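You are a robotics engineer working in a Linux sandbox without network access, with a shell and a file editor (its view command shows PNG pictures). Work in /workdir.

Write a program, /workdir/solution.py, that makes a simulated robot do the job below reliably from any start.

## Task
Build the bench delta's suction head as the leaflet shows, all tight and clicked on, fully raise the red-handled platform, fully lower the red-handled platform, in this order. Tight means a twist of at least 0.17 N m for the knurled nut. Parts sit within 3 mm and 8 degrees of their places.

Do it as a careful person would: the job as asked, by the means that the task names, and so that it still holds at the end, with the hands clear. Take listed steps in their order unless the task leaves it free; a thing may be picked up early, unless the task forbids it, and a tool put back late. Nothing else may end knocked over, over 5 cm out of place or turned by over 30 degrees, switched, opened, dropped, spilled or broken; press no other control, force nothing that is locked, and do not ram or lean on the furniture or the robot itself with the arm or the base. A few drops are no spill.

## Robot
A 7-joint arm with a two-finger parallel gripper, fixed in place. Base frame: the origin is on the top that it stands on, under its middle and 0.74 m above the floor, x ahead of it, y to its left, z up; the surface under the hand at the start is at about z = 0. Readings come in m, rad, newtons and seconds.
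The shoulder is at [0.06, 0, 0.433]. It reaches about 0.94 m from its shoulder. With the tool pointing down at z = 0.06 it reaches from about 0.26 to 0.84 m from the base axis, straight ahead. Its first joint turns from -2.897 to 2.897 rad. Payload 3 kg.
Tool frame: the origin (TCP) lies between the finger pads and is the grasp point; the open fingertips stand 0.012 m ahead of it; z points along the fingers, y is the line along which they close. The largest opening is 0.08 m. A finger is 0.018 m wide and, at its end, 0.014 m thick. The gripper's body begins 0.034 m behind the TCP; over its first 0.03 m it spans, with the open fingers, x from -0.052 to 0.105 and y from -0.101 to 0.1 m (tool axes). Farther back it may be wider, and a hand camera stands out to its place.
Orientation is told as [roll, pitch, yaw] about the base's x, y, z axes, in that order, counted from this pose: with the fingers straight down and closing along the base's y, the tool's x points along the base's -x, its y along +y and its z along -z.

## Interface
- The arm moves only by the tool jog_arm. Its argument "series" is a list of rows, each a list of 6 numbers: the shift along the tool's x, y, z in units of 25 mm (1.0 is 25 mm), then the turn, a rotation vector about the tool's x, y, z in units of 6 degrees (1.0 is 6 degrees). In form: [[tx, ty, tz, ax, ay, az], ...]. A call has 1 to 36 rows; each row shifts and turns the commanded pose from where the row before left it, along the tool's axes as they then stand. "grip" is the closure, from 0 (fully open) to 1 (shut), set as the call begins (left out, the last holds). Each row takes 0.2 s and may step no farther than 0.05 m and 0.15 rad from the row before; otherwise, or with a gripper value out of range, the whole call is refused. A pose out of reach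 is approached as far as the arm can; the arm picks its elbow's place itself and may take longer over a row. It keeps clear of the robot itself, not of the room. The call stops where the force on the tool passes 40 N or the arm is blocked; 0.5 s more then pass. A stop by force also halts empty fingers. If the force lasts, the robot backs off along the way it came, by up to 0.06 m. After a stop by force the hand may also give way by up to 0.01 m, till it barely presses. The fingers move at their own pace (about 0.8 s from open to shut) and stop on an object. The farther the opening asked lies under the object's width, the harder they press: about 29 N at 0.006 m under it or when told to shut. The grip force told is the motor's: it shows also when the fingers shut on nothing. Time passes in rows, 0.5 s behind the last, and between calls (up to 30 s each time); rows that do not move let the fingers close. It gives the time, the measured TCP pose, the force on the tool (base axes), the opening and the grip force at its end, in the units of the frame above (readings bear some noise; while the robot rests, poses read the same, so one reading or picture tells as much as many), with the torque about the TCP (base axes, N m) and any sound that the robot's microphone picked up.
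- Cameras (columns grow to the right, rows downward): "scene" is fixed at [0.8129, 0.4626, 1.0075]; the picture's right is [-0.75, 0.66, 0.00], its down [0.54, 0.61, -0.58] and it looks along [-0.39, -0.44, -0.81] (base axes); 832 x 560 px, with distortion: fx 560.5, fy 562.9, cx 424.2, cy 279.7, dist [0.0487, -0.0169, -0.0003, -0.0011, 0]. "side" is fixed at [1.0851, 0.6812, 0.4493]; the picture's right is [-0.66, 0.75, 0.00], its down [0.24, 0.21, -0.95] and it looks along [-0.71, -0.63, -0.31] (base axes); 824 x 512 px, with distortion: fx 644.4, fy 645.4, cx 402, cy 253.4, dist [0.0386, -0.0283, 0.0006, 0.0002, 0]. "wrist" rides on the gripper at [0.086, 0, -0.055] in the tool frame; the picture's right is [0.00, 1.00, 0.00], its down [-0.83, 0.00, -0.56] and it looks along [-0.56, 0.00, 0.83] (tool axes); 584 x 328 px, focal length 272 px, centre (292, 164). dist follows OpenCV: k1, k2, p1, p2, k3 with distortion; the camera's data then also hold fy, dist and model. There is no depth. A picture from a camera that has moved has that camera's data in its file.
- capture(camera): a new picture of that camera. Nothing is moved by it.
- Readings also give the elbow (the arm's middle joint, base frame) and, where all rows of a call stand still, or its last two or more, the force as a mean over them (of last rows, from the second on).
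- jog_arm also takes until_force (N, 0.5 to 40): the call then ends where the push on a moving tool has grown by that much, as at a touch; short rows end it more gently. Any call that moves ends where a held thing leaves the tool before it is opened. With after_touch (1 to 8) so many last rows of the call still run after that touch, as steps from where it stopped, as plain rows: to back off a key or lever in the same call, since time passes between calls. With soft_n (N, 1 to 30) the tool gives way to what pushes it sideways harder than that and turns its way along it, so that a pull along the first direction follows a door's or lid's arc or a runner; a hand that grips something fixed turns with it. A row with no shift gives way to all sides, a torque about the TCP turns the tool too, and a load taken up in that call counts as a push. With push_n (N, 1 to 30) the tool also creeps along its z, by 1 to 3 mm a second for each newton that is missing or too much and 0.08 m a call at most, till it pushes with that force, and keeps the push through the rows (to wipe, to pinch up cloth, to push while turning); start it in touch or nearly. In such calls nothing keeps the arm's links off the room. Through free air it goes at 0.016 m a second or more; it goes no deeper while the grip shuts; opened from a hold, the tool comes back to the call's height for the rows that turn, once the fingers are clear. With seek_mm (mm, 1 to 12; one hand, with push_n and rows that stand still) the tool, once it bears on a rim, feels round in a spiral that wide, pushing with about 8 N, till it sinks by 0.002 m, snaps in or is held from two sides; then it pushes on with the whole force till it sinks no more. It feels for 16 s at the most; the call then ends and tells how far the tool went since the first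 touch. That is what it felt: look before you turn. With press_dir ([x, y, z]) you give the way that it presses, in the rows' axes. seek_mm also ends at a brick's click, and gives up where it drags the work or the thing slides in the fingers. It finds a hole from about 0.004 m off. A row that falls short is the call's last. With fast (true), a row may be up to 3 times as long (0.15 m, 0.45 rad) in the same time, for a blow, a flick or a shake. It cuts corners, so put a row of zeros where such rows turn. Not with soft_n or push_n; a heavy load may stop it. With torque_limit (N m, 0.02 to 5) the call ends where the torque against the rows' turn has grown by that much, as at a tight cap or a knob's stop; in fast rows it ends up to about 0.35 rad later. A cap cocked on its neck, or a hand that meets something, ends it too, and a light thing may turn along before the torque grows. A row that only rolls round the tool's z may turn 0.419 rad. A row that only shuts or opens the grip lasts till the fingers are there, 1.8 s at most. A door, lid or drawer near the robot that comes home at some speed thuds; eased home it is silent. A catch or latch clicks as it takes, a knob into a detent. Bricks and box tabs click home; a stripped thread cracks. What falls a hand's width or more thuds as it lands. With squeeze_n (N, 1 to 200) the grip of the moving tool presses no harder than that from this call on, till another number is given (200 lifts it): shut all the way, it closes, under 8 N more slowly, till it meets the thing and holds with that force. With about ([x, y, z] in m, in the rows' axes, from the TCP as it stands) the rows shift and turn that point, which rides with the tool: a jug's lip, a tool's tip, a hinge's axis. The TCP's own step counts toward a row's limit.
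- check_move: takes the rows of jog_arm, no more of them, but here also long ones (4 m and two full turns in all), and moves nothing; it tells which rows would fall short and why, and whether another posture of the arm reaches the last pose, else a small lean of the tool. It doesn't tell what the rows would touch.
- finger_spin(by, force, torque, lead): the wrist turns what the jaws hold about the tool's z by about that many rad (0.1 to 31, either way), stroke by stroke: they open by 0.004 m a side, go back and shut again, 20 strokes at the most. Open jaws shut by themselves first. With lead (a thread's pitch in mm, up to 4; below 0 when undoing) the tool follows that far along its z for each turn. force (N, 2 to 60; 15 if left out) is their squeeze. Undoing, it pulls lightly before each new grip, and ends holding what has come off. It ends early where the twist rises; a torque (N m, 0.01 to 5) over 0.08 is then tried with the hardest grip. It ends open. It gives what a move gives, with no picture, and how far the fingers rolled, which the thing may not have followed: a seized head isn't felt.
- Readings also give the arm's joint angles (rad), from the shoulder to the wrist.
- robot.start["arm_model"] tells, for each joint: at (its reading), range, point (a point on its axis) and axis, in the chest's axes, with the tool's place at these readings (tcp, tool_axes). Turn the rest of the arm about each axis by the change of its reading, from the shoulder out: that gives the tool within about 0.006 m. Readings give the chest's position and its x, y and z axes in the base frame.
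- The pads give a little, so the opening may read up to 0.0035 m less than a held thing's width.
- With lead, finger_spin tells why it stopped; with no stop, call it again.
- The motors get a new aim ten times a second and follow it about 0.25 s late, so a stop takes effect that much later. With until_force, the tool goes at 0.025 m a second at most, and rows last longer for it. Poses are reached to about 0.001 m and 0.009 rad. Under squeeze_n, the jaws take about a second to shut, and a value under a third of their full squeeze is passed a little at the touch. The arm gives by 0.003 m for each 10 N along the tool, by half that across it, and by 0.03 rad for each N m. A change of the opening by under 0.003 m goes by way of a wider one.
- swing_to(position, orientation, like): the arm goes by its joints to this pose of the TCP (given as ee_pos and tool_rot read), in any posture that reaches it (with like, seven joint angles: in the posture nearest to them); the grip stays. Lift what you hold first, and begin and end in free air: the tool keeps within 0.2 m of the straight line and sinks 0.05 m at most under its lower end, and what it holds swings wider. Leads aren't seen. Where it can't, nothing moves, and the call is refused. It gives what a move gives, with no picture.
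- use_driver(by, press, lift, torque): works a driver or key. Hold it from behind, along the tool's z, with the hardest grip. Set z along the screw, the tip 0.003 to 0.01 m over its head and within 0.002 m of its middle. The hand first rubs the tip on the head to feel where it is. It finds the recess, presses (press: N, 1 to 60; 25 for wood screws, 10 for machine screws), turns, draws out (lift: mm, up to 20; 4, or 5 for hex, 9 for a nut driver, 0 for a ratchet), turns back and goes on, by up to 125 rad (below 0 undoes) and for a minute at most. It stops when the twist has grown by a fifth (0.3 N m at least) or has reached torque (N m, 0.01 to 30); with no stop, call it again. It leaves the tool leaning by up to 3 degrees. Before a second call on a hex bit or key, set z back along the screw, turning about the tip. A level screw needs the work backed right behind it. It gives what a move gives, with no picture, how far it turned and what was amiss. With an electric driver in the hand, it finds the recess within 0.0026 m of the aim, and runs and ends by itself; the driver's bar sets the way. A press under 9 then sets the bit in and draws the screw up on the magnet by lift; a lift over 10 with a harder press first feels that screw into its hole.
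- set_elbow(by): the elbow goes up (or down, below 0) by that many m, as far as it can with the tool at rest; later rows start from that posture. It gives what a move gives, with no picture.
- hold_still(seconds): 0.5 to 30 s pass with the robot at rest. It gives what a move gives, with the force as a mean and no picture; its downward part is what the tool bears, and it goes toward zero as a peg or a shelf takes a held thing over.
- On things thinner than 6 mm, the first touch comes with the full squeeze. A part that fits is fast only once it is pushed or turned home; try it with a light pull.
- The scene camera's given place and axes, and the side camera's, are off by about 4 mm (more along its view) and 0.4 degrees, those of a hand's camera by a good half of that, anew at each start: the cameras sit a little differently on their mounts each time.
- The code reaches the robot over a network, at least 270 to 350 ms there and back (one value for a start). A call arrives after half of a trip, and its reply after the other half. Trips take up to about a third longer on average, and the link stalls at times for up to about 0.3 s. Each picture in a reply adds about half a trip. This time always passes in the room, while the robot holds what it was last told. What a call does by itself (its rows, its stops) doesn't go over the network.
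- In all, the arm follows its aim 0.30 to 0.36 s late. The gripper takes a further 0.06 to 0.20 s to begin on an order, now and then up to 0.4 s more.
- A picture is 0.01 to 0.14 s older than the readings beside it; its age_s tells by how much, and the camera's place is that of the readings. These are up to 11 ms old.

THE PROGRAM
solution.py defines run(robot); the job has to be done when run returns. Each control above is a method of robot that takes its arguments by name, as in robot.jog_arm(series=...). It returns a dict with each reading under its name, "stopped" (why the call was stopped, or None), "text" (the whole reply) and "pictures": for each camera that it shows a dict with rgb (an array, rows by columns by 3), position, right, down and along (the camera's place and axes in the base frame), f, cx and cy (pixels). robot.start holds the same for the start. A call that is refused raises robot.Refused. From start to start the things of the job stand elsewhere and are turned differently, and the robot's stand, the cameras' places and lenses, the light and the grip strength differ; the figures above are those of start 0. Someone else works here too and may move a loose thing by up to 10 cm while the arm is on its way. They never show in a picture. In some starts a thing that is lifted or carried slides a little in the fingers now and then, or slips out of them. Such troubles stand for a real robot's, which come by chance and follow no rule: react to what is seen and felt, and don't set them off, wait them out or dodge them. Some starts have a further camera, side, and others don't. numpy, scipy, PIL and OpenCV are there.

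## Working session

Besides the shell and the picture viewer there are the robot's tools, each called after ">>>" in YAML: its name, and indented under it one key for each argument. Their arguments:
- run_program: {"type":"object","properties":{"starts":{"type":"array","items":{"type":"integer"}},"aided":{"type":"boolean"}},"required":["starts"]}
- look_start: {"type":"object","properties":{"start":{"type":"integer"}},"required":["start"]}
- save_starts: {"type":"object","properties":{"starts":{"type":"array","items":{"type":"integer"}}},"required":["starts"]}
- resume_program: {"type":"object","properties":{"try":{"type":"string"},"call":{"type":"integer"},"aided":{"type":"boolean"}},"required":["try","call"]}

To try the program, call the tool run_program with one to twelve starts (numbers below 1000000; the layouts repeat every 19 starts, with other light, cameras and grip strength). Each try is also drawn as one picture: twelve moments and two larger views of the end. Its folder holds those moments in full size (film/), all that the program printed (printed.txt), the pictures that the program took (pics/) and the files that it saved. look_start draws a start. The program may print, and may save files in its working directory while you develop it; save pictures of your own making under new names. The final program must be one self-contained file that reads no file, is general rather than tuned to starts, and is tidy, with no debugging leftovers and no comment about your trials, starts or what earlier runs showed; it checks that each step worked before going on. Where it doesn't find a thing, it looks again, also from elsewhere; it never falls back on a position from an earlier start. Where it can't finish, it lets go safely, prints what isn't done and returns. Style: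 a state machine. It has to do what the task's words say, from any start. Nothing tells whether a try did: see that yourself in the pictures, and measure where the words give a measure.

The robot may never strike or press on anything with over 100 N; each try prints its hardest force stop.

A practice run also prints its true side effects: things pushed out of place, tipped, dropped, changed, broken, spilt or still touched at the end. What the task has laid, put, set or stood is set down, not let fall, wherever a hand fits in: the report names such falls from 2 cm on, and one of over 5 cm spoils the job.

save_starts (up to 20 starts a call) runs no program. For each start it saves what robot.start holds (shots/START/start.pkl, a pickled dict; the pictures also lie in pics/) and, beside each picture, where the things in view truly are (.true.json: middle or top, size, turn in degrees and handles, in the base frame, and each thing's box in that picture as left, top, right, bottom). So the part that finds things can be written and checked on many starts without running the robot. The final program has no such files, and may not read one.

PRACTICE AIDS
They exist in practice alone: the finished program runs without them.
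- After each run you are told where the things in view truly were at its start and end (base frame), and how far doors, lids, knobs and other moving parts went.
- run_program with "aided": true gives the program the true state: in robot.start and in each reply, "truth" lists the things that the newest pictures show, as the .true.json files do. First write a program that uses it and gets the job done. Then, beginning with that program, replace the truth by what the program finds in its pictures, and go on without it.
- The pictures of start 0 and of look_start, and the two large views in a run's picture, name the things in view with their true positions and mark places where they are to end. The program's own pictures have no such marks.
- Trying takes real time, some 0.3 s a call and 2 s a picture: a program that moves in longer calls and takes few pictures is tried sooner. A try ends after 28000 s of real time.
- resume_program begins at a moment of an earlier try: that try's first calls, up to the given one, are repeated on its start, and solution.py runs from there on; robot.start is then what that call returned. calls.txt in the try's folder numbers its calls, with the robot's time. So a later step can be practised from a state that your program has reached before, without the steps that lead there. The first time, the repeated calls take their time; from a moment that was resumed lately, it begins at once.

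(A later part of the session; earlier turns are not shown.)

```bash
cd /workdir; cat src/k_handling.py
```

```text
from j_looking import *  #dev

# ------------------------------------------------------------------ handling

FINGERTIPS = {"gasket": -0.0005, "manifold": 0.0045, "ejector": 0.002, "filter": 0.002,
              "nut": 0.0035, "muffler": 0.004, "cup": 0.0045}      # their height over the part's foot
CLICKING = ("muffler", "cup")
EITHER_WAY_UP = ("gasket", "manifold", "filter", "ejector")
LEANS = np.radians(np.arange(-50, 36, 5))
LYING_COST = 4.0            # of a move that leaves a part on its side
STAR_GRIP = 0.027           # how far out a star's arm is gripped
THREAD_START = 0.038        # where the foot of a loose nut rests, over the platform
THREAD_PITCH = 1.25
ON_SEAT = 0.0025
NUT_TORQUE = 0.26
HANDLE_WIDTH = 0.016


def grip_width(kind):
    return 2 * (Star.ARM_HALF_WIDTH if is_star(kind) else SHAPES[kind].radius)


def lean_cost(lean):
    return 4 * abs(lean) + 0.5 * (lean != 0)


def tip_depth(R):
    """How far the lowest corner of the fingertips lies under the TCP."""
    return 0.012 * abs(R[2, 2]) + 0.009 * abs(R[2, 0])


def tip_height(tool):
    return tool.p[2] - tip_depth(tool.R)


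def setting_costs(kind, axis):
    """For each lean, how poorly a part ends that is set down with this axis in the tool frame.

    Near enough to upright it rights itself; failing that it had best lie on its side.
    """
    shape = SHAPES[kind]
    tilts = np.array([angle_between(tool_axes(0, lean) @ axis, UP) for lean in LEANS])
    if kind in EITHER_WAY_UP:
        tilts = np.minimum(tilts, np.pi - tilts)
    steady = 0.2 if is_star(kind) else 0.65 * np.arctan(shape.radii[0] / (0.55 * shape.height))
    return np.where(tilts < steady, tilts / steady, LYING_COST + 3 * np.abs(tilts - np.pi / 2)) + 0.5 * LEANS ** 2


def star_grasps(part):
    """Across one of its arms."""
    for arm, side, lean in itertools.product(STUD_ANGLES - STUD_ANGLES[0], (0, np.pi), LEANS):
        R = part.pose.R @ tool_axes(arm + side, lean)
        for out, penalty in ((STAR_GRIP, 0.0), (STAR_GRIP + 0.008, 1.0)):
            foot = part.pose.world(out * heading(arm) - UP * part.shape.height / 2)
            tool = Pose(foot + UP * (FINGERTIPS[part.kind] + tip_depth(R)), R)
            yield penalty + lean_cost(lean), tool, grip_width(part.kind)


def edge_grasps(part):
    """A star that stands on two of its arms is taken by the third, so that it can be laid flat."""
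    third = max((part.pose.R @ heading(arm) for arm in STUD_ANGLES - STUD_ANGLES[0]), key=lambda way: way[2])
    for side, lean in itertools.product((0, np.pi), LEANS):
        R = tool_axes(bearing(part.pose.axis) + side, lean)
        tool = Pose(part.pose.p + (STAR_GRIP + 0.002) * third - 0.006 * R[:, 2], R)
        yield setting_costs(part.kind, part.pose.axis @ R).min(), tool, grip_width(part.kind)


def standing_grasps(part):
    """From any side; one that is upside down is taken so that it can be laid on its side."""
    foot = part.pose.p + UP * (FINGERTIPS[part.kind] - part.shape.height / 2)
    for lean in LEANS:
        penalty = lean_cost(lean) if part.upright else setting_costs(part.kind, part.pose.axis @ tool_axes(0, lean)).min()
        for yaw, aside in itertools.product(YAWS, (0.0, -0.004, 0.004)):
            R = tool_axes(yaw, lean)
            tool = Pose(foot + aside * heading(yaw) + UP * tip_depth(R), R)
            yield penalty + 400 * abs(aside), tool, grip_width(part.kind)


def lying_grasps(part):
    """Round the middle, so that it can be stood up; failing that from any side, to take it elsewhere."""
    shape, pose = part.shape, part.pose
    foot = pose.p + UP * (0.0015 - shape.rest_height(pose.tilt))
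    for side, lean in itertools.product((0, np.pi), LEANS):
        R = tool_axes(bearing(pose.axis) + side, lean)
        tool = Pose(foot + 0.2 * shape.height * pose.axis * vec(1, 1, 0) + UP * tip_depth(R), R)
        yield setting_costs(part.kind, pose.axis @ R).min() + 0.5 * lean ** 2, tool, grip_width(part.kind)
    for skew, lean in itertools.product(YAWS, LEANS[::2]):
        R = tool_axes(bearing(pose.axis) + skew, lean)
        across = shape.hull() @ pose.R.T @ R[:, 1]
        tool = Pose(foot + R[:, 1] * (across.min() + across.max()) / 2 + UP * tip_depth(R), R)
        yield LYING_COST + 0.5 + abs(np.sin(2 * skew)) + abs(lean), tool, np.ptp(across)


def grasps(part):
    """The ways to close on a part, each as (penalty, tool pose, width), the best first."""
    if is_star(part.kind):
        ways = star_grasps if part.pose.tilt < 1.0 else edge_grasps
    else:
        ways = standing_grasps if part.standing else lying_grasps
    return sorted(ways(part), key=lambda grasp: grasp[0])


def squeezed(shape, grasp, gap):
    """How a tilted part sits once the fingers have closed on it: held by its ends, or round its side."""
    ways = ((vec(0, np.copysign(1, grasp.axis[1]), 0), shape.height), (unit(grasp.axis * vec(1, 0, 1)), 2 * shape.radius))
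    axis, _ = min(ways, key=lambda way: angle_between(way[0], grasp.axis) + 200 * abs(way[1] - gap))
    return Pose(grasp.p * vec(1, 0, 1), turn_onto(grasp.axis, axis) @ grasp.R)


class Hand:
    """Picks parts up, sets them down and mounts them, and works the platform's handle."""

    def __init__(self, arm, bench, scout):
        self.arm, self.bench, self.scout = arm, bench, scout
        self.kind = None        # of the part that was picked up last
        self.grasp = None       # its pose in the tool frame
        self.misses = []        # tool poses at which a grasp has failed

    @property
    def holding(self):
        return len(self.arm.load) > 0

    def hold(self, kind, grasp):
        self.kind, self.grasp = kind, grasp
        self.arm.load = grasp.world(SHAPES[kind].hull()[::3])

    def release(self):
        self.arm.load = self.arm.load[:0]
        self.arm.grip(min(self.arm.gap + 0.012, 0.08))

    def past_load(self, view):
        """A view with the held part left out."""
        return view.without([(view.tool @ self.grasp).world(piece) for piece in SHAPES[self.kind].pieces()])

    # ---- taking

    def misses_near(self, tool):
        return [miss for miss in self.misses if flat(miss.p - tool.p) < 0.01]

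    def grasp_options(self, part, ground):
        """The grasps that the ground and the arm allow, as take_up needs them."""
        arm, terrain = self.arm, self.bench.terrain()
        options, least = [], np.inf
        for penalty, tool, width in grasps(part):
            if penalty + 0.4 > least:
                break
            for miss in self.misses_near(tool):
                penalty += 1.5 * (abs(miss.R[:, 1] @ tool.R[:, 1]) > 0.85) + 1.5 * (miss.R[:, 0] @ tool.R[:, 0] > 0.95)
            for spare, margin, tight in ((0.012, 0.002, 0.0), (0.007, 0.002, 0.5), (0.005, 0.0, 2.0)):
                gaps = (width, width + spare)
                lack = ground.lack(tool, gaps, margin)
                raised = tool.shifted(UP * lack)
                if penalty + tight < least and (lack == 0 or tip_height(raised) < part.highest_grip(tool)):
                    crowded = ground.lack(raised, gaps, 0.006) > 0.002
                    cost, q = arm.approach(raised, terrain, 0.05)
                    cost += penalty + tight + 0.4 * crowded + 80 * lack
                    options.append((cost, q, (raised, *gaps)))
                    least = min(least, cost)
        return options

    def go_over(self, part):
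        """Goes over the best grasp. Where the pictures show room for none, the hand is left to feel for it."""
        bench, place = self.bench, part.pose.p
        ground = bench.ground(place, part.views, part)
        for doubted in (0.0, 0.05, 1.0):
            trusted = bench.terrain(place, 0.2, 0.002, floor=bench.level)
            trusted.height = np.where(flat(ground.grid() - place) < doubted, trusted.height, ground.height)
            try:
                return self.arm.take_up(self.grasp_options(part, trusted), bench.terrain())
            except NoWay:
                continue
        raise NoWay(f"the hand can't get at the {part.kind}")

    def line_up(self, part):
        """Hovers over a grasp that the picture from there bears out; gives its tool pose, width and opening."""
        arm = self.arm
        for _ in range(2):
            tool, width, opening = self.go_over(part)
            self.misses.append(tool)
            arm.grip(opening)
            if arm.pose.p[2] - tool.p[2] > 0.06:
                arm.feel(tool.shifted(UP * 0.05), 6, 0.01)
            from_part = part.pose.inverse() @ tool
            self.scout.confirm(part)
            tool = part.pose @ from_part
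            lack = self.bench.ground(part.pose.p, part.views, part).lack(tool, (width, opening), 0.0)
            note("grasp", "lean", round(np.degrees(angle_between(tool.axis, -UP))), "opening", round(opening - width, 3), "tips", round(tip_height(tool), 4), "lack", round(lack, 4))  #dev
            if lack < 0.002:
                break
        return tool, width, opening

    def pick(self, part):
        arm, kind = self.arm, part.kind
        tool, width, opening = self.line_up(part)
        above = tool.shifted(UP * (part.shape.height + 0.004))
        if arm.feel(above) > 0.006 or arm.stopped:
            raise Trouble("the hand met something on its way down")
        arm.reach(above)
        if arm.feel(tool, 4, 0.003) > 0.003 and tip_height(arm.pose) > part.highest_grip(tool) - 0.001:
            raise Trouble("the fingers met something beside the part")
        if arm.stopped:
            arm.shift(UP * 0.001)
        grasp = (tool.inverse() @ part.pose).shifted(-tool.local(arm.pose.p) * vec(1, 0, 1))
        arm.grip(0)
        if not 0.55 * (width if part.standing else part.shape.height) < arm.gap < width + 0.002:
            arm.grip(opening)
            raise Gone(f"the fingers did not close on the {kind}")
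        if part.standing and arm.force > 2.5 + 2 * len(self.misses_near(tool)):
            arm.grip(opening)
            raise Trouble(f"the fingers caught something along with the {kind}")
        self.misses.pop()
        self.hold(kind, grasp if part.standing else squeezed(part.shape, grasp, arm.gap))
        self.bench.forget(part.pose.p, part.shape.radius)
        arm.shift(UP * 0.025, 0.006)

    def check_grasp(self, view):
        """Measures how the part sits in the fingers now."""
        shape, start = SHAPES[self.kind], view.tool @ self.grasp
        pivot, hinge = view.tool.world(UP * 0.007), view.tool.R[:, 1]
        slid = [Pose(pivot + turn(hinge * angle) @ (start.p - pivot) - UP * drop, turn(hinge * angle) @ start.R)
                for drop in np.arange(-0.002, max(0.011, 0.6 * shape.height), 0.001)
                for angle in np.radians(np.arange(-24, 25, 3))]
        slid = max(slid, key=lambda pose: view.agreement(*view.trace(shape, pose)[1:], 1.0).mean())
        star = is_star(self.kind)
        poses = [fit(shape, start, [view], vec(0.0007, 0.0004, 0.0007, 0.005 * star, 0.01, 0.01 * star), (3, 2, 1.5), view.tool.R),
                 fit(shape, slid, [view], vec(0.001, 0.0004, 0.002, 0.01 * star, 0.05, 0.02 * star), (4, 3, 2, 1.5), view.tool.R)]
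        shares = [support(shape, pose, [view])[0] - 0.07 * i - 0.25 * angle_between(pose.axis, start.axis)
                  for i, pose in enumerate(poses)]
        note("in hand", np.round(shares, 2), [(np.round(view.tool.R.T @ (pose.p - start.p) * 1000, 1), round(np.degrees(angle_between(pose.axis, start.axis)), 1)) for pose in poses])  #dev
        if max(shares) > 0.3:
            self.hold(self.kind, view.tool.inverse() @ poses[np.argmax(shares)])

    # ---- setting down

    def righting_cost(self, tool, ground, terrain):
        """How hard it is to stand the held part up later, if it is laid on its side from this pose."""
        ways = grasps(Part(self.kind, tool @ self.grasp, []))[:4]
        return min([5.0] + [self.arm.approach(way, terrain, 0.05)[0] for _, way, width in ways
                            if ground.lack(way, (width, width + 0.012)) < 0.003])

    def setting_options(self, spot, ground):
        arm, shape, terrain = self.arm, SHAPES[self.kind], self.bench.terrain()
        hull, costs = self.grasp.world(shape.hull()), setting_costs(self.kind, self.grasp.axis)
        options = []
        for i in np.argsort(costs)[:3]:
            for yaw in YAWS:
                R = tool_axes(yaw, LEANS[i])
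                tool = Pose(spot - R @ self.grasp.p * vec(1, 1, 0), R)
                tool.p[2] = self.bench.level + max(tip_depth(R), -(hull @ R[2]).min())
                lack = ground.lack(tool, (arm.gap, arm.gap + 0.012), 0.006)
                if lack < 0.004 and ground.clearance(tool.world(hull), 0.012).min() > -0.002:
                    cost, q = arm.approach(tool, terrain, 0.04)
                    if costs[i] >= LYING_COST and np.isfinite(cost):
                        cost += self.righting_cost(tool, ground, terrain)
                    options.append((cost + costs[i] + 80 * lack, q, tool))
        return options

    def set_down(self):
        """Sets the held part down on the bare table, as upright as it can; gives the place."""
        arm, bench = self.arm, self.bench
        for _, spot in zip(range(5), bench.free_spots(arm.pose.p, SHAPES[self.kind].radius)):
            try:
                view = self.scout.look_at(spot, 0.26, np.radians(-22))
                self.check_grasp(view)
                ground = bench.ground(spot, [self.past_load(view)])
                tool = arm.take_up(self.setting_options(spot, ground), bench.terrain())
            except NoWay:
                continue
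            arm.feel(tool.shifted(UP * 0.008))
            left = arm.feel(tool.shifted(-UP * 0.004), 2.5, 0.001)
            note("set down", np.round(spot, 3), "left", round(left, 4), "lean", round(np.degrees(angle_between(tool.axis, -UP))), "tilt", round(np.degrees((tool @ self.grasp).tilt)))  #dev
            if left < 0.016:
                arm.shift(UP * 0.0007)
                place = (arm.pose @ self.grasp).p
                self.release()
                arm.shift(UP * 0.03, 0.006)
                return place
        raise NoWay("no free place to set the part down")

    # ---- mounting

    def over_stud(self, stud, yaw):
        """The tool's pose with the held part's foot on the stud's tip."""
        top = self.bench.stud_top(stud) + UP * SHAPES[self.kind].height / 2
        return Pose(top, self.bench.platform.R @ turn_z(yaw)) @ self.grasp.inverse()

    @property
    def free_slide(self):
        """How far the held part may be left to slide on by itself, where the hand doesn't fit in."""
        return {"gasket": 0.024, "manifold": 0.02, "ejector": 0.015, "filter": 0.015, "nut": 0.008}.get(self.kind, 0.0)

    def mounting_options(self, stud, depth):
        arm, bench = self.arm, self.bench
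        near, terrain = bench.terrain(bench.platform.p, 0.25, 0.002, floor=0.0), bench.terrain()
        gap = max(arm.gap, 0.02)
        options = []
        for yaw in STUD_ANGLES if is_star(self.kind) else YAWS:
            home = self.over_stud(stud, yaw).shifted(-UP * depth)
            lack = near.lack(home, (gap, gap + 0.012))
            if lack <= self.free_slide:
                cost, q = arm.approach(home.shifted(UP * lack), terrain, depth - lack + 0.018, 1.7 * (self.kind == "nut"))
                options.append((cost + 40 * lack, q, yaw))
        return options

    def seek(self, push):
        """Feels for the hole, and pushes the part on."""
        down = (-UP @ self.arm.pose.R).tolist()
        self.arm.call("jog_arm", series=[STILL] * 3, push_n=push, seek_mm=4, press_dir=down)

    def is_fast(self):
        """Tries the held part with a light pull."""
        return self.arm.feel(self.arm.aim.shifted(UP * 0.005), 3, 0.001) > 0.0025

    def mount(self, stud):
        """Puts the held part on its stud, and lets go only once it is well on."""
        arm, bench, kind = self.arm, self.bench, self.kind
        depth = STUD_LENGTH - (THREAD_START if kind == "nut" else SEATS[kind])
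        yaw = arm.take_up(self.mounting_options(stud, depth), bench.terrain())
        view = arm.look()
        self.check_grasp(view)
        self.scout.check_platform(self.past_load(view))
        top = self.over_stud(stud, yaw)
        near, gap = bench.terrain(bench.platform.p, 0.25, 0.002, floor=0.0), max(arm.gap, 0.02)
        lack = near.lack(top.shifted(-UP * depth), (gap, gap + 0.012))
        if lack > self.free_slide + 0.004:
            raise NoWay(f"the hand doesn't fit as it holds the {kind}")
        arm.clicked = False
        arm.reach(top.shifted(UP * 0.004))

        def home():
            note("  mount", "sunk", round((top.p[2] - arm.pose.p[2]) * 1000, 1), "of", round((depth - lack) * 1000, 1), "aside", np.round((arm.pose.p - top.p)[:2] * 1000, 1), arm.clicked, arm.reading["wrist_force"])  #dev
            sunk = top.p[2] - arm.pose.p[2] > depth - max(lack + 0.002, 0.005)
            return arm.clicked if kind in CLICKING else sunk and flat(arm.pose.p - top.p) < 0.005

        def sink(force):
            for beyond, step in ((-0.004, 0.002), (0.003, 0.001)):
                way = arm.aim.p[2] - (top.p[2] - depth - beyond)
                if way > 0 and not arm.shift(-UP * way, step, until_force=force):
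                    return

        if not home():
            sink(6)
        if not home() and arm.pose.p[2] < top.p[2] - 0.006:
            sink(9)
        if not home():
            self.seek(12 if kind in CLICKING else 8)
        if not (home() or kind in CLICKING and arm.pose.p[2] < top.p[2] - 0.005 and self.is_fast()):
            arm.jog(Pose(vec(*arm.pose.p[:2], top.p[2] + 0.015), arm.pose.R), 0.004, until_force=15)
            raise Trouble(f"the {kind} did not go home on its stud")
        self.release()
        arm.jog(Pose(vec(*arm.pose.p[:2], top.p[2] + 0.02), arm.pose.R), 0.008, until_force=6)

    def press(self, kind, stud):
        """Presses on a part's top with the fingertips; gives how far it then stands over its seat."""
        arm, terrain, seat = self.arm, self.bench.terrain(), self.bench.platform @ seat_of(kind, stud)
        top = seat.shifted(UP * (SHAPES[kind].height / 2 + 0.012))
        tools = [top @ Pose(STAR_GRIP * is_star(kind) * heading(yaw), tool_axes(yaw + side))
                 for yaw in (YAWS[::8] if is_star(kind) else YAWS[:12]) for side in (0, np.pi)]
        tool = arm.take_up([(*arm.approach(tool, terrain, 0.02), tool) for tool in tools], terrain)
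        arm.grip(2 * STUD_RADIUS + 0.004)
        hover = arm.aim
        arm.reach(Pose(vec(*tool.p[:2], hover.p[2]), tool.R))
        arm.feel(tool.shifted(-UP * 0.005), 12 if kind in CLICKING else 5, 0.002)
        over = arm.pose.p[2] - tool.p[2]
        note("pressed", kind, round(over * 1000, 1))  #dev
        arm.feel(hover, 10)
        if over < -0.0035:
            raise Gone(f"there is no {kind} on the stud")
        return over

    def over_seat(self, kind, stud, allowed):
        """How far a part stands over its seat: by sight, and by touch where that leaves doubt."""
        view = self.arm.look()
        seen = self.scout.over_seat(kind, stud, view)
        if seen == np.inf:
            self.scout.check_platform(view)
            seen = self.scout.over_seat(kind, stud, view)
        return seen if seen <= allowed else self.press(kind, stud)

    def tighten(self, stud, over):
        """Spins a nut that stands so far over its seat down its stud, and tightens it."""
        arm, bench, opening = self.arm, self.bench, grip_width("nut") + 0.012
        terrain = bench.terrain()
        hover = bench.stud_top(stud) + UP * 0.027
        tools = [Pose(hover, tool_axes(yaw)) for yaw in np.append(facing(arm.pose), YAWS)]
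        options = [(*arm.posture([tool, tool.shifted(-UP * 0.04)], terrain, 1.7), tool) for tool in tools]
        tool = arm.take_up(options, terrain)
        arm.grip(opening)
        arm.reach(tool)
        grip = tool.shifted(UP * (bench.platform.p[2] + SEATS["nut"] + over + FINGERTIPS["nut"] + 0.0125 - hover[2]))
        if arm.feel(grip, 4, 0.003) > 0.003:
            raise Trouble("the fingers met something beside the nut")
        seated = grip.p[2] - over
        for _ in range(6):
            if arm.pose.p[2] < seated:
                arm.feel(Pose(vec(*arm.pose.p[:2], seated + 0.001), arm.pose.R), 6, 0.003)
            turns = (arm.pose.p[2] - seated + 0.002) * 1000 / THREAD_PITCH
            arm.call("finger_spin", by=float(np.clip(2 * np.pi * turns, 10, 31)), force=15, torque=NUT_TORQUE,
                     lead=THREAD_PITCH)
            note("spin", {k: v for k, v in arm.reading.items() if k in ("stopped", "fingers rolled", "strokes", "ee_pos", "tool_rot", "heard")})  #dev
            if arm.stopped:
                break
        tight = "torque asked for" in arm.stopped
        arm.grip(0)
        z0, f0 = arm.pose.p[2], arm.reading["wrist_force"]  #dev
        arm.feel(arm.aim.shifted(-UP * 0.009), 6, 0.001)        # the thread may have drawn the platform up
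        note("pushed down", round((z0 - arm.pose.p[2]) * 1000, 1), arm.gap, f0, arm.reading["wrist_force"])  #dev
        arm.grip(opening)
        arm.feel(Pose(vec(*arm.pose.p[:2], hover[2]), arm.pose.R), 6, 0.008)
        if not tight or self.over_seat("nut", stud, ON_SEAT) > ON_SEAT:
            raise Trouble("the nut is not tight on its seat")

    # ---- the platform

    def take_handle(self):
        arm, bench = self.arm, self.bench
        self.scout.check_platform(self.scout.look_at(bench.platform.p + UP * 0.02, 0.22, np.radians(-20)))
        near, terrain = bench.terrain(bench.platform.p, 0.3, 0.002, floor=0.0, handle=False), bench.terrain()
        opening = HANDLE_WIDTH + 0.016
        options = []
        for yaw in (0, np.pi):
            for lean in LEANS[::2]:
                tool = bench.platform @ Pose(HANDLE + vec(0.002, 0, 0.006), tool_axes(yaw, lean))
                if near.lack(tool, (HANDLE_WIDTH, opening), 0.004) == 0:
                    cost, q = arm.approach(tool, terrain, STROKE + 0.01)
                    options.append((cost + abs(lean), q, tool))
        tool = arm.take_up(options, terrain)
        arm.grip(opening)
        arm.feel(tool.shifted(UP * 0.025))
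        arm.reach(tool.shifted(UP * 0.025))
        if arm.feel(tool, 4, 0.003) > 0.003:
            raise Trouble("the fingers met something beside the handle")
        arm.grip(0)
        note("handle", arm.gap, np.round(tool.axis, 2), arm.reading["wrist_force"])  #dev
        if abs(arm.gap - HANDLE_WIDTH) > 0.005:
            arm.grip(opening)
            raise Trouble("the fingers did not close on the handle")

    def move_platform(self, way):
        """Takes the held handle up (1) or down (-1) to its stop; gives the TCP's height there."""
        arm = self.arm
        for force in (7, 10):
            if arm.feel(arm.aim.shifted(UP * way * (STROKE + 0.01)), force, 0.003) < 0.004:
                raise Trouble("the handle has left the fingers")
        return arm.pose.p[2]
```

```bash
cd /workdir; cat src/h_parts.py src/j_looking.py; ls runs/033_start162/pics | tr '\n' ' '; cat dev/rd.py
```

```text
from g_finding import *  #dev

# --------------------------------------------------------- finding the parts

FACE_AREAS = {"gasket": 38e-4, "manifold": 42e-4, "ejector": 6.5e-4, "filter": 3e-4,
              "nut": 4.8e-4, "muffler": 2.6e-4, "cup": 7.5e-4}
PALE = ("nut", "muffler", "pedestal")
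PEG_HEIGHT = 0.0155
LOOSE_HEIGHT = 0.042        # nothing that lies loose on the table is taller


class Part:
    """A part on the table, with the close pictures that show it."""

    def __init__(self, kind, pose, views):
        self.kind, self.shape, self.pose, self.views = kind, SHAPES[kind], pose, views
        self.glimpses = []      # pictures from just over a grasp

    @property
    def standing(self):
        """It rests on one of its ends, the right one or not."""
        return is_star(self.kind) or np.sin(self.pose.tilt) < 0.01

    @property
    def upright(self):
        return self.pose.tilt < (0.35 if is_star(self.kind) else 0.01)

    def highest_grip(self, tool):
        """The fingertips have to get under this height to hold it; its flat ends may be held over their middle."""
        if abs(self.pose.axis @ tool.R[:, 1]) > 0.98:
            return self.pose.p[2] + 0.0035
        return self.pose.p[2] + max(self.shape.height / 2 - 0.001, 0.003) * abs(self.pose.axis[2]) - 0.003

    def hides(self, view, patch, z):
        """The cells of a patch, at the height z, that it covers in a picture."""
        outlines = [view.on_level(view.project(self.pose.world(piece)), z) for piece in self.shape.pieces()]
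        return grown(np.any([patch.footprint(outline) for outline in outlines], axis=0), disc(1))

    def pegs_beside(self):
        """The places of the pale pegs that its pictures show hard by it, even half hidden."""
        patch = Terrain(self.pose.p, self.shape.radius + 0.009, 0.0007)
        grid = patch.grid(PEG_HEIGHT - 0.001)
        for view in self.views + self.glimpses:
            tone, shown = view.tones_at(grid)
            shown &= ~self.hides(view, patch, PEG_HEIGHT - 0.001)
            if shown.any():
                pale = coloured("grey", tone) & (tone[..., 0] > np.median(tone[shown][:, 0]) + 0.3)
                for blob in blobs(opened(pale & shown, disc(1))):
                    yield grid[blob[:, 1], blob[:, 0]].mean(axis=0)


def is_star(kind):
    return isinstance(SHAPES[kind], Star)


def grown(mask, kernel):
    return cv2.dilate(np.uint8(mask), kernel) > 0


def opened(mask, kernel):
    return cv2.morphologyEx(np.uint8(mask), cv2.MORPH_OPEN, kernel) > 0


def closed(mask, kernel):
    return cv2.morphologyEx(np.uint8(mask), cv2.MORPH_CLOSE, kernel) > 0


def median_tones(tone, size):
    return cv2.medianBlur(np.uint8(np.clip(128 + 64 * tone, 0, 255)), size // 2 * 2 + 1) / 64 - 2


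def sightings(view, patch, shown):
    """The patches of colour that may be parts, each as (doubt, kind, place)."""
    grid = patch.grid(0.012)
    tone = view.tones_at(grid)[0]
    odd = np.linalg.norm(tone - median_tones(tone, int(0.07 / patch.cell)), axis=-1) > 0.17
    rough = np.abs(tone - median_tones(tone, int(0.014 / patch.cell)))[..., 0]
    inner = cv2.erode(np.uint8(shown), disc(1)) > 0
    smallest = disc(0.005 / patch.cell)
    found = []
    for kind, area in FACE_AREAS.items():
        mask = coloured(kind, tone) & shown & (odd | (kind not in PALE + ("cup",)))
        for blob in blobs(opened(closed(mask, smallest), smallest)):
            cells = blob[:, 1], blob[:, 0]
            doubt = abs(np.log(len(blob) * patch.cell ** 2 / area))
            if doubt > 1.2:
                continue
            if kind in PALE:
                light, middle = tone[cells][:, 0], np.argsort(flat(blob - blob.mean(axis=0)))
                dull = np.median(light) < 0.35
                if dull and (kind == "muffler" or np.percentile(rough[cells][middle[:len(blob) // 2]], 70) < 0.04):
                    continue
                pierced = np.median(light) - light[middle[:9]].mean() > 0.15
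                doubt += 0.5 * dull + 0.7 * (not dull and pierced != (kind == "nut"))
            found.append((doubt + (not inner[cells].all()), kind, grid[cells].mean(axis=0)))
    return found


def relief(tone, own, cell):
    """Heights for a picture laid onto the table: bare table, mat, peg or something taller.

    The cells marked own belong to a part that is left out; they take the height of the ground nearby.
    """
    table = is_table(tone) & ~coloured("ejector", tone)
    light = (tone - median_tones(tone, int(0.07 / cell)))[..., 0]
    grey, dark = (np.abs(tone[..., 2]) < 0.08) & (np.abs(tone[..., 1] - 0.1) < 0.3), light < -0.6
    bulky = grown(opened(dark, disc(0.004 / cell)), disc(0.012 / cell))
    flat_grey = np.where(dark, ~bulky, grey & (light < 0.25))
    mat = opened(~table & flat_grey & ~own, disc(0.004 / cell))
    mat = closed(grown(mat, disc(1)), disc(0.016 / cell))
    height = np.where(mat, MAT_HEIGHT, 0.0)
    for blob in blobs(opened(~table & ~flat_grey & ~own, np.ones((2, 2), np.uint8))):
        small = len(blob) * cell ** 2 < 1e-4
        height[blob[:, 1], blob[:, 0]] = PEG_HEIGHT if small else LOOSE_HEIGHT - 0.004
    return np.maximum(height, PEG_HEIGHT * grown(height == PEG_HEIGHT, disc(1)))


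def colour_share(kind, pose, views):
    """The share of the part's bulk that has its colour in the pictures."""
    points = pose.world(SHAPES[kind].hull() * 0.8)
    shares = [view.tones_at(points) for view in views]
    return np.mean([coloured(kind, tone)[shown].mean() for tone, shown in shares if shown.any()] or [0.0])


def open_end_signs(pose, views):
    """How much speaks for the muffler's open end being at the pose's foot: its hole, and the groove near it."""
    signs = 0.0
    for view in views:
        eye = pose.local(view.eye)

        def light(radius, z, span):
            return view.tones_at(pose.world(ring(radius, z, 12, start=bearing(eye) - span / 2, span=span)[0]))[0][:, 0].mean()

        if unit(eye)[2] < -0.35:
            signs += 3 * (light(0.006, -0.0107, 2 * np.pi) - light(0.002, -0.0107, 2 * np.pi) - 0.06)
        if flat(unit(eye)) > 0.45:
            side = np.array([light(0.0078, z, 1.4) for z in np.arange(-0.005, 0.0011, 0.0004)])
            signs += np.max((side[:-6] + side[6:]) / 2 - side[3:-3])
    return signs


def merit(kind, pose, views):
    """How well the pictures bear out that such a part lies there, from 0 to 1."""
    return support(SHAPES[kind], pose, views)[0] * min(1.0, 0.3 + colour_share(kind, pose, views))


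def settle(kind, pose, views):
    """Fits a part as it can rest on the table: on one end, or else leaning or lying."""
    shape = SHAPES[kind]
    pose = fit(shape, pose, views, vec(0.003, 0.003, 0.003, 0.2, 0.2, 0.1 * is_star(kind)), (4, 4, 3, 3, 2, 1.5))
    if kind == "muffler":
        pose = max(pose, pose @ END_OVER_END, key=lambda option: open_end_signs(option, views))
    elif kind not in ("nut", "cup") and pose.axis[2] < 0:
        pose = pose @ END_OVER_END
    if np.sin(pose.tilt) > (0.07 if is_star(kind) else 0.25):
        return pose
    level = turn_onto(pose.axis, UP * np.sign(pose.axis[2])) @ pose.R
    spread = vec(0.003, 0.003, 0.003, 0, 0, 0.05 * is_star(kind))
    return fit(shape, Pose(pose.p, level), views, spread, (2, 1.5))


def stance_scores(kind, pose, shifts, view, tint):
    """For each shift of a pose, how well the edges fit and how much of the part's colour (tint) it covers."""
    shape = SHAPES[kind]
    _, pixels, normals = view.trace(shape, pose)
    moved = (view.project(pose.p + shifts) - view.project(pose.p))[:, None]
    stride = len(pixels) // 80 + 1
    scores = view.agreement(pixels[::stride] + moved, normals[::stride], 1.3).mean(axis=1)
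    if not (is_star(kind) or kind in PALE):
        cell = 0.22 * shape.radius * view.scale(pose.p)
        cells = np.round(view.project(pose.world(shape.hull())) / cell * 16).astype(np.int32)
        corner = cells.min(axis=0) // 16
        covered = cv2.fillConvexPoly(np.zeros((24, 24), np.uint8), cv2.convexHull(cells - 16 * corner), 1, shift=4)
        inside = (np.argwhere(covered)[:, ::-1] + corner) * cell
        scores += 0.008 * (2 * view.pick(tint, inside + moved) - 1).sum(axis=1)
    return scores


def locate(kind, place, views):
    """Tries every stance of a part near a place; gives the fitted poses with their merits, the best first."""
    shape, first = SHAPES[kind], views[0]
    tints = [cv2.blur(np.float32(coloured(kind, tones(cv2.blur(view.rgb, (3, 3))) - view.cast)), (3, 3)) for view in views]
    level_shifts = box_points((-0.009, 0.009), (-0.009, 0.009), (0, 0), 0.0015)
    starts = []
    for family in shape.stances:
        rest = shape.rest_height(angle_between(family[0][:, 2], UP))
        middles = [first.on_level(first.project(place), rest + base) for base in shape.BASES]
        shifts = np.vstack([middle - middles[1] + level_shifts for middle in middles])
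        scores = np.array([sum(stance_scores(kind, Pose(middles[1], R), shifts, view, tint)
                               for view, tint in zip(views, tints)) for R in family])
        starts += [Pose(middles[1] + shifts[scores[i].argmax()], family[i]) for i in np.argsort(-scores.max(axis=1))[:3]]
    found = []
    for pose in (settle(kind, start, views) for start in starts):
        lift = pose.p[2] - shape.rest_height(pose.tilt)
        if -0.005 < lift < shape.BASES[-1] + 0.004:
            found.append((merit(kind, pose, views), pose))
    return sorted(found, key=lambda item: -item[0])


def misshapen(kind, place, view):
    """The doubt that its outline casts on a sighting of a grey part; for the others the colour tells enough."""
    if kind not in ("nut", "cup"):
        return 0.0
    return 4 * max(0.0, 0.62 - max([rating for rating, _ in locate(kind, place, [view])], default=0.0))
from i_bench import *  #dev

# ------------------------------------------------------------------- looking

YAWS = np.radians(np.arange(0, 360, 15))
MOUNT_SPREAD = vec(0.003, 0.003, 0.004, 0.005, 0.005, 0.005, 0.003)     # how far off the wrist camera may sit


class Gone(Trouble):
    """A part is not where it was taken to be."""


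class PlatformLost(Trouble):
    """The platform is not where it was."""


def facing(pose):
    """The yaw of a tool pose, as tool_axes takes it."""
    return bearing(np.cross(pose.R[:, 1], UP))


class Scout:
    """Takes the wrist camera to where it sees what is needed."""

    def __init__(self, arm, bench):
        self.arm, self.bench = arm, bench

    def look_at(self, point, distance, lean, unlike=(), apart=np.radians(70)):
        """A picture of the point, from a side that differs from those of the views in unlike."""
        arm, terrain = self.arm, self.bench.terrain()
        outward = bearing(point - arm.kin.shoulder)
        options = []
        for farther, other_lean in ((0, 0), (0.04, 0), (0, 0.35), (0.08, 0), (0.08, 0.6), (0.16, 0.3), (0.25, 0.7)):
            for yaw in YAWS[::2] + outward:
                tool = Pose(np.zeros(3), tool_axes(yaw, lean + other_lean))
                camera = tool @ WRIST_CAMERA
                tool = tool.shifted(point - (distance + farther) * camera.axis - camera.p)
                cost, q = arm.posture([tool], terrain)
                likeness = sum(max(0, 1 - abs(wrap(yaw - facing(view.tool))) / apart) for view in unlike)
                sight = point - np.arange(0.06, distance + farther, 0.01)[:, None] * camera.axis
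                hidden = ((terrain.clearance(sight, 0.008) < 0) & (sight[:, 2] > LOOSE_HEIGHT)).any() and self.bench.surveyed
                options.append((cost + 2 * likeness + 6 * farther + other_lean + 4 * hidden, q, tool))
            if min(option[0] for option in options) < 1.3:
                break
        arm.take_up(options, terrain)
        return arm.look()

    def sweep(self, near, radius, height, least):
        """Pictures from above, one after the other, till the table round a place has been shown."""
        bench, plan = self.bench, self.bench.plan
        grid = plan.grid()
        reach, from_wall = flat(grid - bench.shoulder), bench.from_wall(grid)
        todo = (reach < 0.9) & (from_wall > 0.15) & ~plan.footprint(STAND) & (flat(grid - near) < radius)
        if bench.platform is not None:
            todo &= flat(grid - bench.platform.p) > 0.13
        spots = (reach > 0.28) & (reach < 0.72) & (from_wall > 0.25)
        for _ in range(24):
            on_table = bench.on_table
            gain = cv2.filter2D(np.float32(todo & on_table), -1, np.float32(disc(0.5 * height / plan.cell)))
            gain *= spots & (cv2.erode(np.uint8(on_table), disc(0.15 / plan.cell)) > 0)
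            if gain.max() < least:
                return
            spot = grid.reshape(-1, 3)[np.argmax(gain / (1 + flat(grid - self.arm.pose.p)))]
            spots &= flat(grid - spot) > 0.4 * height
            todo &= flat(grid - spot) > 0.3 * height
            try:
                view = self.look_at(spot, height, np.radians(-25))
            except NoWay:
                continue
            bench.note_table(view)
            bench.overviews = [view] + bench.overviews[:11]
            shown = cv2.erode(np.uint8(bench.open_ground(view, grid)), disc(2)) > 0
            todo &= ~(shown & (flat(grid - view.eye) < 0.8 * height))
            yield view

    def calibrate(self):
        """Measures the platform from several sides; the first time also the table's level and how the camera sits."""
        bench, views, first = self.bench, [], self.bench.level is None
        spread = vec(0.005, 0.005, 0.0 if first else 0.005, 0, 0, 0.03)
        for lean, distance in ((-25, 0.2), (0, 0.2), (-20, 0.17), (15, 0.2), (-25, 0.26)):
            view = self.look_at(bench.platform.p + UP * 0.02, distance, np.radians(lean), views[-3:])
            _, pose = slide(bench.outline, bench.platform, view, 0.015)
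            bench.platform = fit(bench.outline, pose, [view], spread, (5, 3))
            views.append(view)
        bench.platform = fit(bench.outline, bench.platform, views, spread + vec(0, 0, 0.001, 0, 0, 0),
                             (10, 8, 6, 4, 3, 2, 1.5, 1.5), mount_spread=MOUNT_SPREAD if first else None)
        note("calibrated", round(support(bench.outline, bench.platform, views)[0], 2), np.round(bench.platform.p, 4), round(np.degrees(bearing(bench.platform.R[:, 0])), 1))  #dev
        if support(bench.outline, bench.platform, views)[0] < 0.4:
            raise PlatformLost("the close pictures don't bear out the platform's place")
        if first:
            bench.level = bench.platform.p[2] - PLATFORM_HEIGHT

    def check_platform(self, view):
        """Brings the platform's pose up to date with a close picture."""
        bench = self.bench
        view = view.without([bench.platform.world(pose.world(piece))
                             for shape, pose in bench.mounted if isinstance(shape, Lathe) for piece in shape.pieces()])
        poses = [fit(bench.outline, bench.platform, [view], vec(0.0005, 0.0005, 0, 0, 0, 0.005), (3, 2, 1.5))]
        for angle in (0.0, -0.07, 0.07):
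            _, pose = slide(bench.outline, bench.platform @ Pose(np.zeros(3), turn_z(angle)), view, 0.008, 2.0)
            poses.append(fit(bench.outline, pose, [view], vec(0.003, 0.003, 0, 0, 0, 0.05), (8, 5, 3, 2, 1.5)))
        shares = [support(bench.outline, pose, [view])[0] - 0.08 * (i > 0) for i, pose in enumerate(poses)]
        note("platform", np.round([shares[0], max(shares[1:])], 2), [np.round([*bench.platform.local(pose.p)[:2] * 1000, np.degrees(bearing(bench.platform.R.T @ pose.R[:, 0]))], 1) for pose in (poses[0], poses[1 + np.argmax(shares[1:])])])  #dev
        if max(shares) < 0.5:
            raise PlatformLost("the platform is not where it was")
        bench.platform = poses[np.argmax(shares)]

    def over_seat(self, kind, stud, view):
        """How far a part that is on a stud stands over its seat; infinite where none is seen."""
        seat = self.bench.platform @ seat_of(kind, stud)
        spread = vec(0.0004, 0.0004, 0.001, 0, 0, 0)
        poses = [fit(SHAPES[kind], seat.shifted(UP * z), [view], spread, (2, 1.5)) for z in np.arange(0, 0.0121, 0.0015)]
        merits = [merit(kind, pose, [view]) for pose in poses]
        note("over seat", np.round(merits, 2), round((poses[np.argmax(merits)].p[2] - seat.p[2]) * 1000, 1))  #dev
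        return poses[np.argmax(merits)].p[2] - seat.p[2] if max(merits) > 0.4 else np.inf

    def examine(self, kind, place):
        """Looks closely at what may be a part of this kind; gives the Part, or None."""
        views = []
        for distance, lean in ((0.22, -22), (0.16, 0), (0.16, -12), (0.15, 10)):
            views.insert(0, self.look_at(place, distance, np.radians(lean), views))
            near = [there for _, other, there in self.bench.note_parts(views[0])
                    if other == kind and flat(there - place) < SHAPES[kind].radius + 0.008]
            if len(views) == 1:
                place = min(near, key=lambda there: flat(there - place), default=place)
            found = locate(kind, place, views)
            note("examine", kind, len(views), [(round(m, 2), np.round(p.p, 4), round(np.degrees(p.tilt))) for m, p in found[:1]])  #dev
            if not found or found[0][0] < 0.4 or len(views) == 2 and merit(kind, found[0][1], views[:1]) < 0.3:
                return None
            best, part = found[0][0], Part(kind, found[0][1], views)
            place = part.pose.p
            if len(views) > 1 and best > 0.7 and part.upright:
                break
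        rivals = [other for other in PALE if kind in PALE and other != kind]
        if any(rating > best for other in rivals for rating, _ in locate(other, place, views)[:1]):
            return None
        return part if best > (0.5 if part.standing else 0.44) else None

    def confirm(self, part):
        """Brings the part's pose up to date with a last picture before the grasp, unless a fixture hides it."""
        kind, view = part.kind, self.arm.look().without(self.bench.fixtures())
        if support(part.shape, part.pose, [view])[1] < 0.35:
            note("hover hidden")  #dev
            return
        pose = fit(part.shape, part.pose, [view], vec(0.002, 0.002, 0, 0, 0, 0.02 * is_star(kind)), (4, 3, 2, 1.5))
        note("hover", round(merit(kind, pose, [view]), 2), np.round((pose.p - part.pose.p) * 1000, 1), round(support(part.shape, part.pose, [view])[1], 2))  #dev
        if merit(kind, pose, [view]) < 0.3:
            self.bench.note_parts(view)
            raise Gone(f"the {kind} is no longer where it was")
        part.pose = pose
        part.glimpses.append(view)
000_scene.json 000_scene.png 000_side.json 000_side.png 000_wrist.json 000_wrist.png 002_wrist.json 002_wrist.png 006_wrist.json 006_wrist.png 009_wrist.json 009_wrist.png 011_wrist.json 011_wrist.png 014_wrist.json 014_wrist.png 016_wrist.json 016_wrist.png 019_wrist.json 019_wrist.png 022_wrist.json 022_wrist.png 024_wrist.json 024_wrist.png 028_wrist.json 028_wrist.png 031_wrist.json 031_wrist.png 034_wrist.json 034_wrist.png 037_wrist.json 037_wrist.png 039_wrist.json 039_wrist.png 043_wrist.json 043_wrist.png 057_wrist.json 057_wrist.png 068_wrist.json 068_wrist.png 071_wrist.json 071_wrist.png 076_wrist.json 076_wrist.png 078_wrist.json 078_wrist.png 081_wrist.json 081_wrist.png 084_wrist.json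 084_wrist.png 088_wrist.json 088_wrist.png 090_wrist.json 090_wrist.png 094_wrist.json 094_wrist.png 096_wrist.json 096_wrist.png 099_wrist.json 099_wrist.png 101_wrist.json 101_wrist.png 103_wrist.json 103_wrist.png 107_wrist.json 107_wrist.png 109_wrist.json 109_wrist.png 112_wrist.json 112_wrist.png 114_wrist.json 114_wrist.png 116_wrist.json 116_wrist.png 119_wrist.json 119_wrist.png 121_wrist.json 121_wrist.png 123_wrist.json 123_wrist.png 126_wrist.json 126_wrist.png 128_wrist.json 128_wrist.png 130_wrist.json 130_wrist.png 133_wrist.json 133_wrist.png 135_wrist.json 135_wrist.png 138_wrist.json 138_wrist.png 141_wrist.json 141_wrist.png 144_wrist.json 144_wrist.png 146_wrist.json 146_wrist.png 148_wrist.json 148_wrist.png 152_wrist.json 152_wrist.png 154_wrist.json 154_wrist.png 156_wrist.json 156_wrist.png 159_wrist.json 159_wrist.png 162_wrist.json 162_wrist.png """loads the data of a dev run"""
import sys; sys.path.insert(0,'/workdir/dev')
from common import *
from z_job import *
import re
np.set_printoptions(precision=4,suppress=True,linewidth=200,legacy='1.25')
class Run:
    def __init__(s,name):
        d=s.d=pickle.load(open(f'/workdir/runs/{name}/data.pkl','rb'))
        class R:
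            start=d['start']
            class Refused(Exception): pass
        s.job=j=Job(R); s.arm,s.bench,s.hand=j.arm,j.bench,j.hand; s.arm.mount[:]=d['mount']; b=s.bench; b.platform=Pose(*d['platform']); b.leaflet=d['leaflet'] and Pose(*d['leaflet']); b.surveyed=True; b.level=min(b.platform.p[2]-PLATFORM_HEIGHT,0.001)
        s.log={l['n']:l for l in d['log']}; s.calls={c[0]:c for c in d['calls']}; s.V={}
        s.text=open(f'/workdir/runs/{name}/log.txt').read()
        end=int(re.search(r'>> MEASURE.*call (\d+)',s.text).group(1))
        P=d['start']['pictures']; s.fixed=[View(P[c]) for c in ('scene','side') if c in P]
        b.overviews=[s.view(n) for n in s.log if n<=end][::-1]
        for v in s.fixed+b.overviews: b.note_table(v)
    def sight(s):
        for v in s.bench.overviews: s.bench.note_parts(v)
    def view(s,n):
        if n not in s.V:
            l=s.log[n]; keep=s.arm.reading; s.arm.reading=l['reading']; s.V[n]=s.arm.view({**l['pic'],'rgb':cv2.imdecode(l['pic']['rgb'],1)}); s.arm.reading=keep
        return s.V[n]
    def at(s,n): s.arm.reading=s.calls[n][3]; s.arm.aim=s.arm.pose
    def pics(s,a,b): return [n for n in s.log if a<n<=b]
    def show(s,a,b):
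        for n in range(a,b+1):
            if n in s.calls:
                _,name,k,r=s.calls[n]
                if name!='capture': print(n,name,{x:y for x,y in k.items() if x not in('series','like','position','orientation','press_dir')},r['ee_pos'],np.round(r['tool_rot'],2),r['wrist_force'],r['finger_gap'],(r['stopped'] or '')[:60],r.get('heard') or '')
def hmap(t,top=0.045): return cv2.applyColorMap(np.uint8(np.clip(t.height/top,0,1)*255),cv2.COLORMAP_VIRIDIS)[::-1].copy()
def small(v,k=0.6): return cv2.resize(np.uint8(v.rgb[...,::-1]),None,fx=k,fy=k,interpolation=cv2.INTER_AREA)
import j_looking,k_handling,collections
j_looking.note=k_handling.note=lambda *a:None
def part_at(r,c):
    """the Part that was to be picked at call c"""
    L=r.text.splitlines(); i=[k for k,l in enumerate(L) if l.startswith('>> PICK') and l.endswith(f'call {c}')][0]
    m=re.match(r'examine (\w+) (\d) .*array\(\[(.*?)\]',L[i-1]); V=[r.view(n) for n in r.pics(0,c)[::-1][:int(m.group(2))]]
    r.at(max(n for n in r.calls if n<=c)); return Part(m.group(1),locate(m.group(1),np.array(eval(m.group(3))),V)[0][1],V)
def mounted_upto(r,c):
    r.bench.mounted=[]; st=[m for m in re.finditer(r">> \w+ \[\('(\w+)', (\d)\)\] t \S+ call (\d+)",r.text) if int(m.group(3))<=c][-1]
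    for k,s in STEPS[:STEPS.index((st.group(1),int(st.group(2))))]: r.bench.enter(k,s)
def why(r,options):
    T=r.bench.terrain(); f=sorted([o for o in options if np.isfinite(o[0])],key=lambda o:o[0])
    return f'options {len(options)} finite {len(f)} routes {[len(r.arm.routes(o[1],T)) for o in f[:4]]} start clear {r.arm.clearance(r.arm.joints[None],T,0.016)[0]:.3f} best {[round(o[0],1) for o in f[:2]]}'
```

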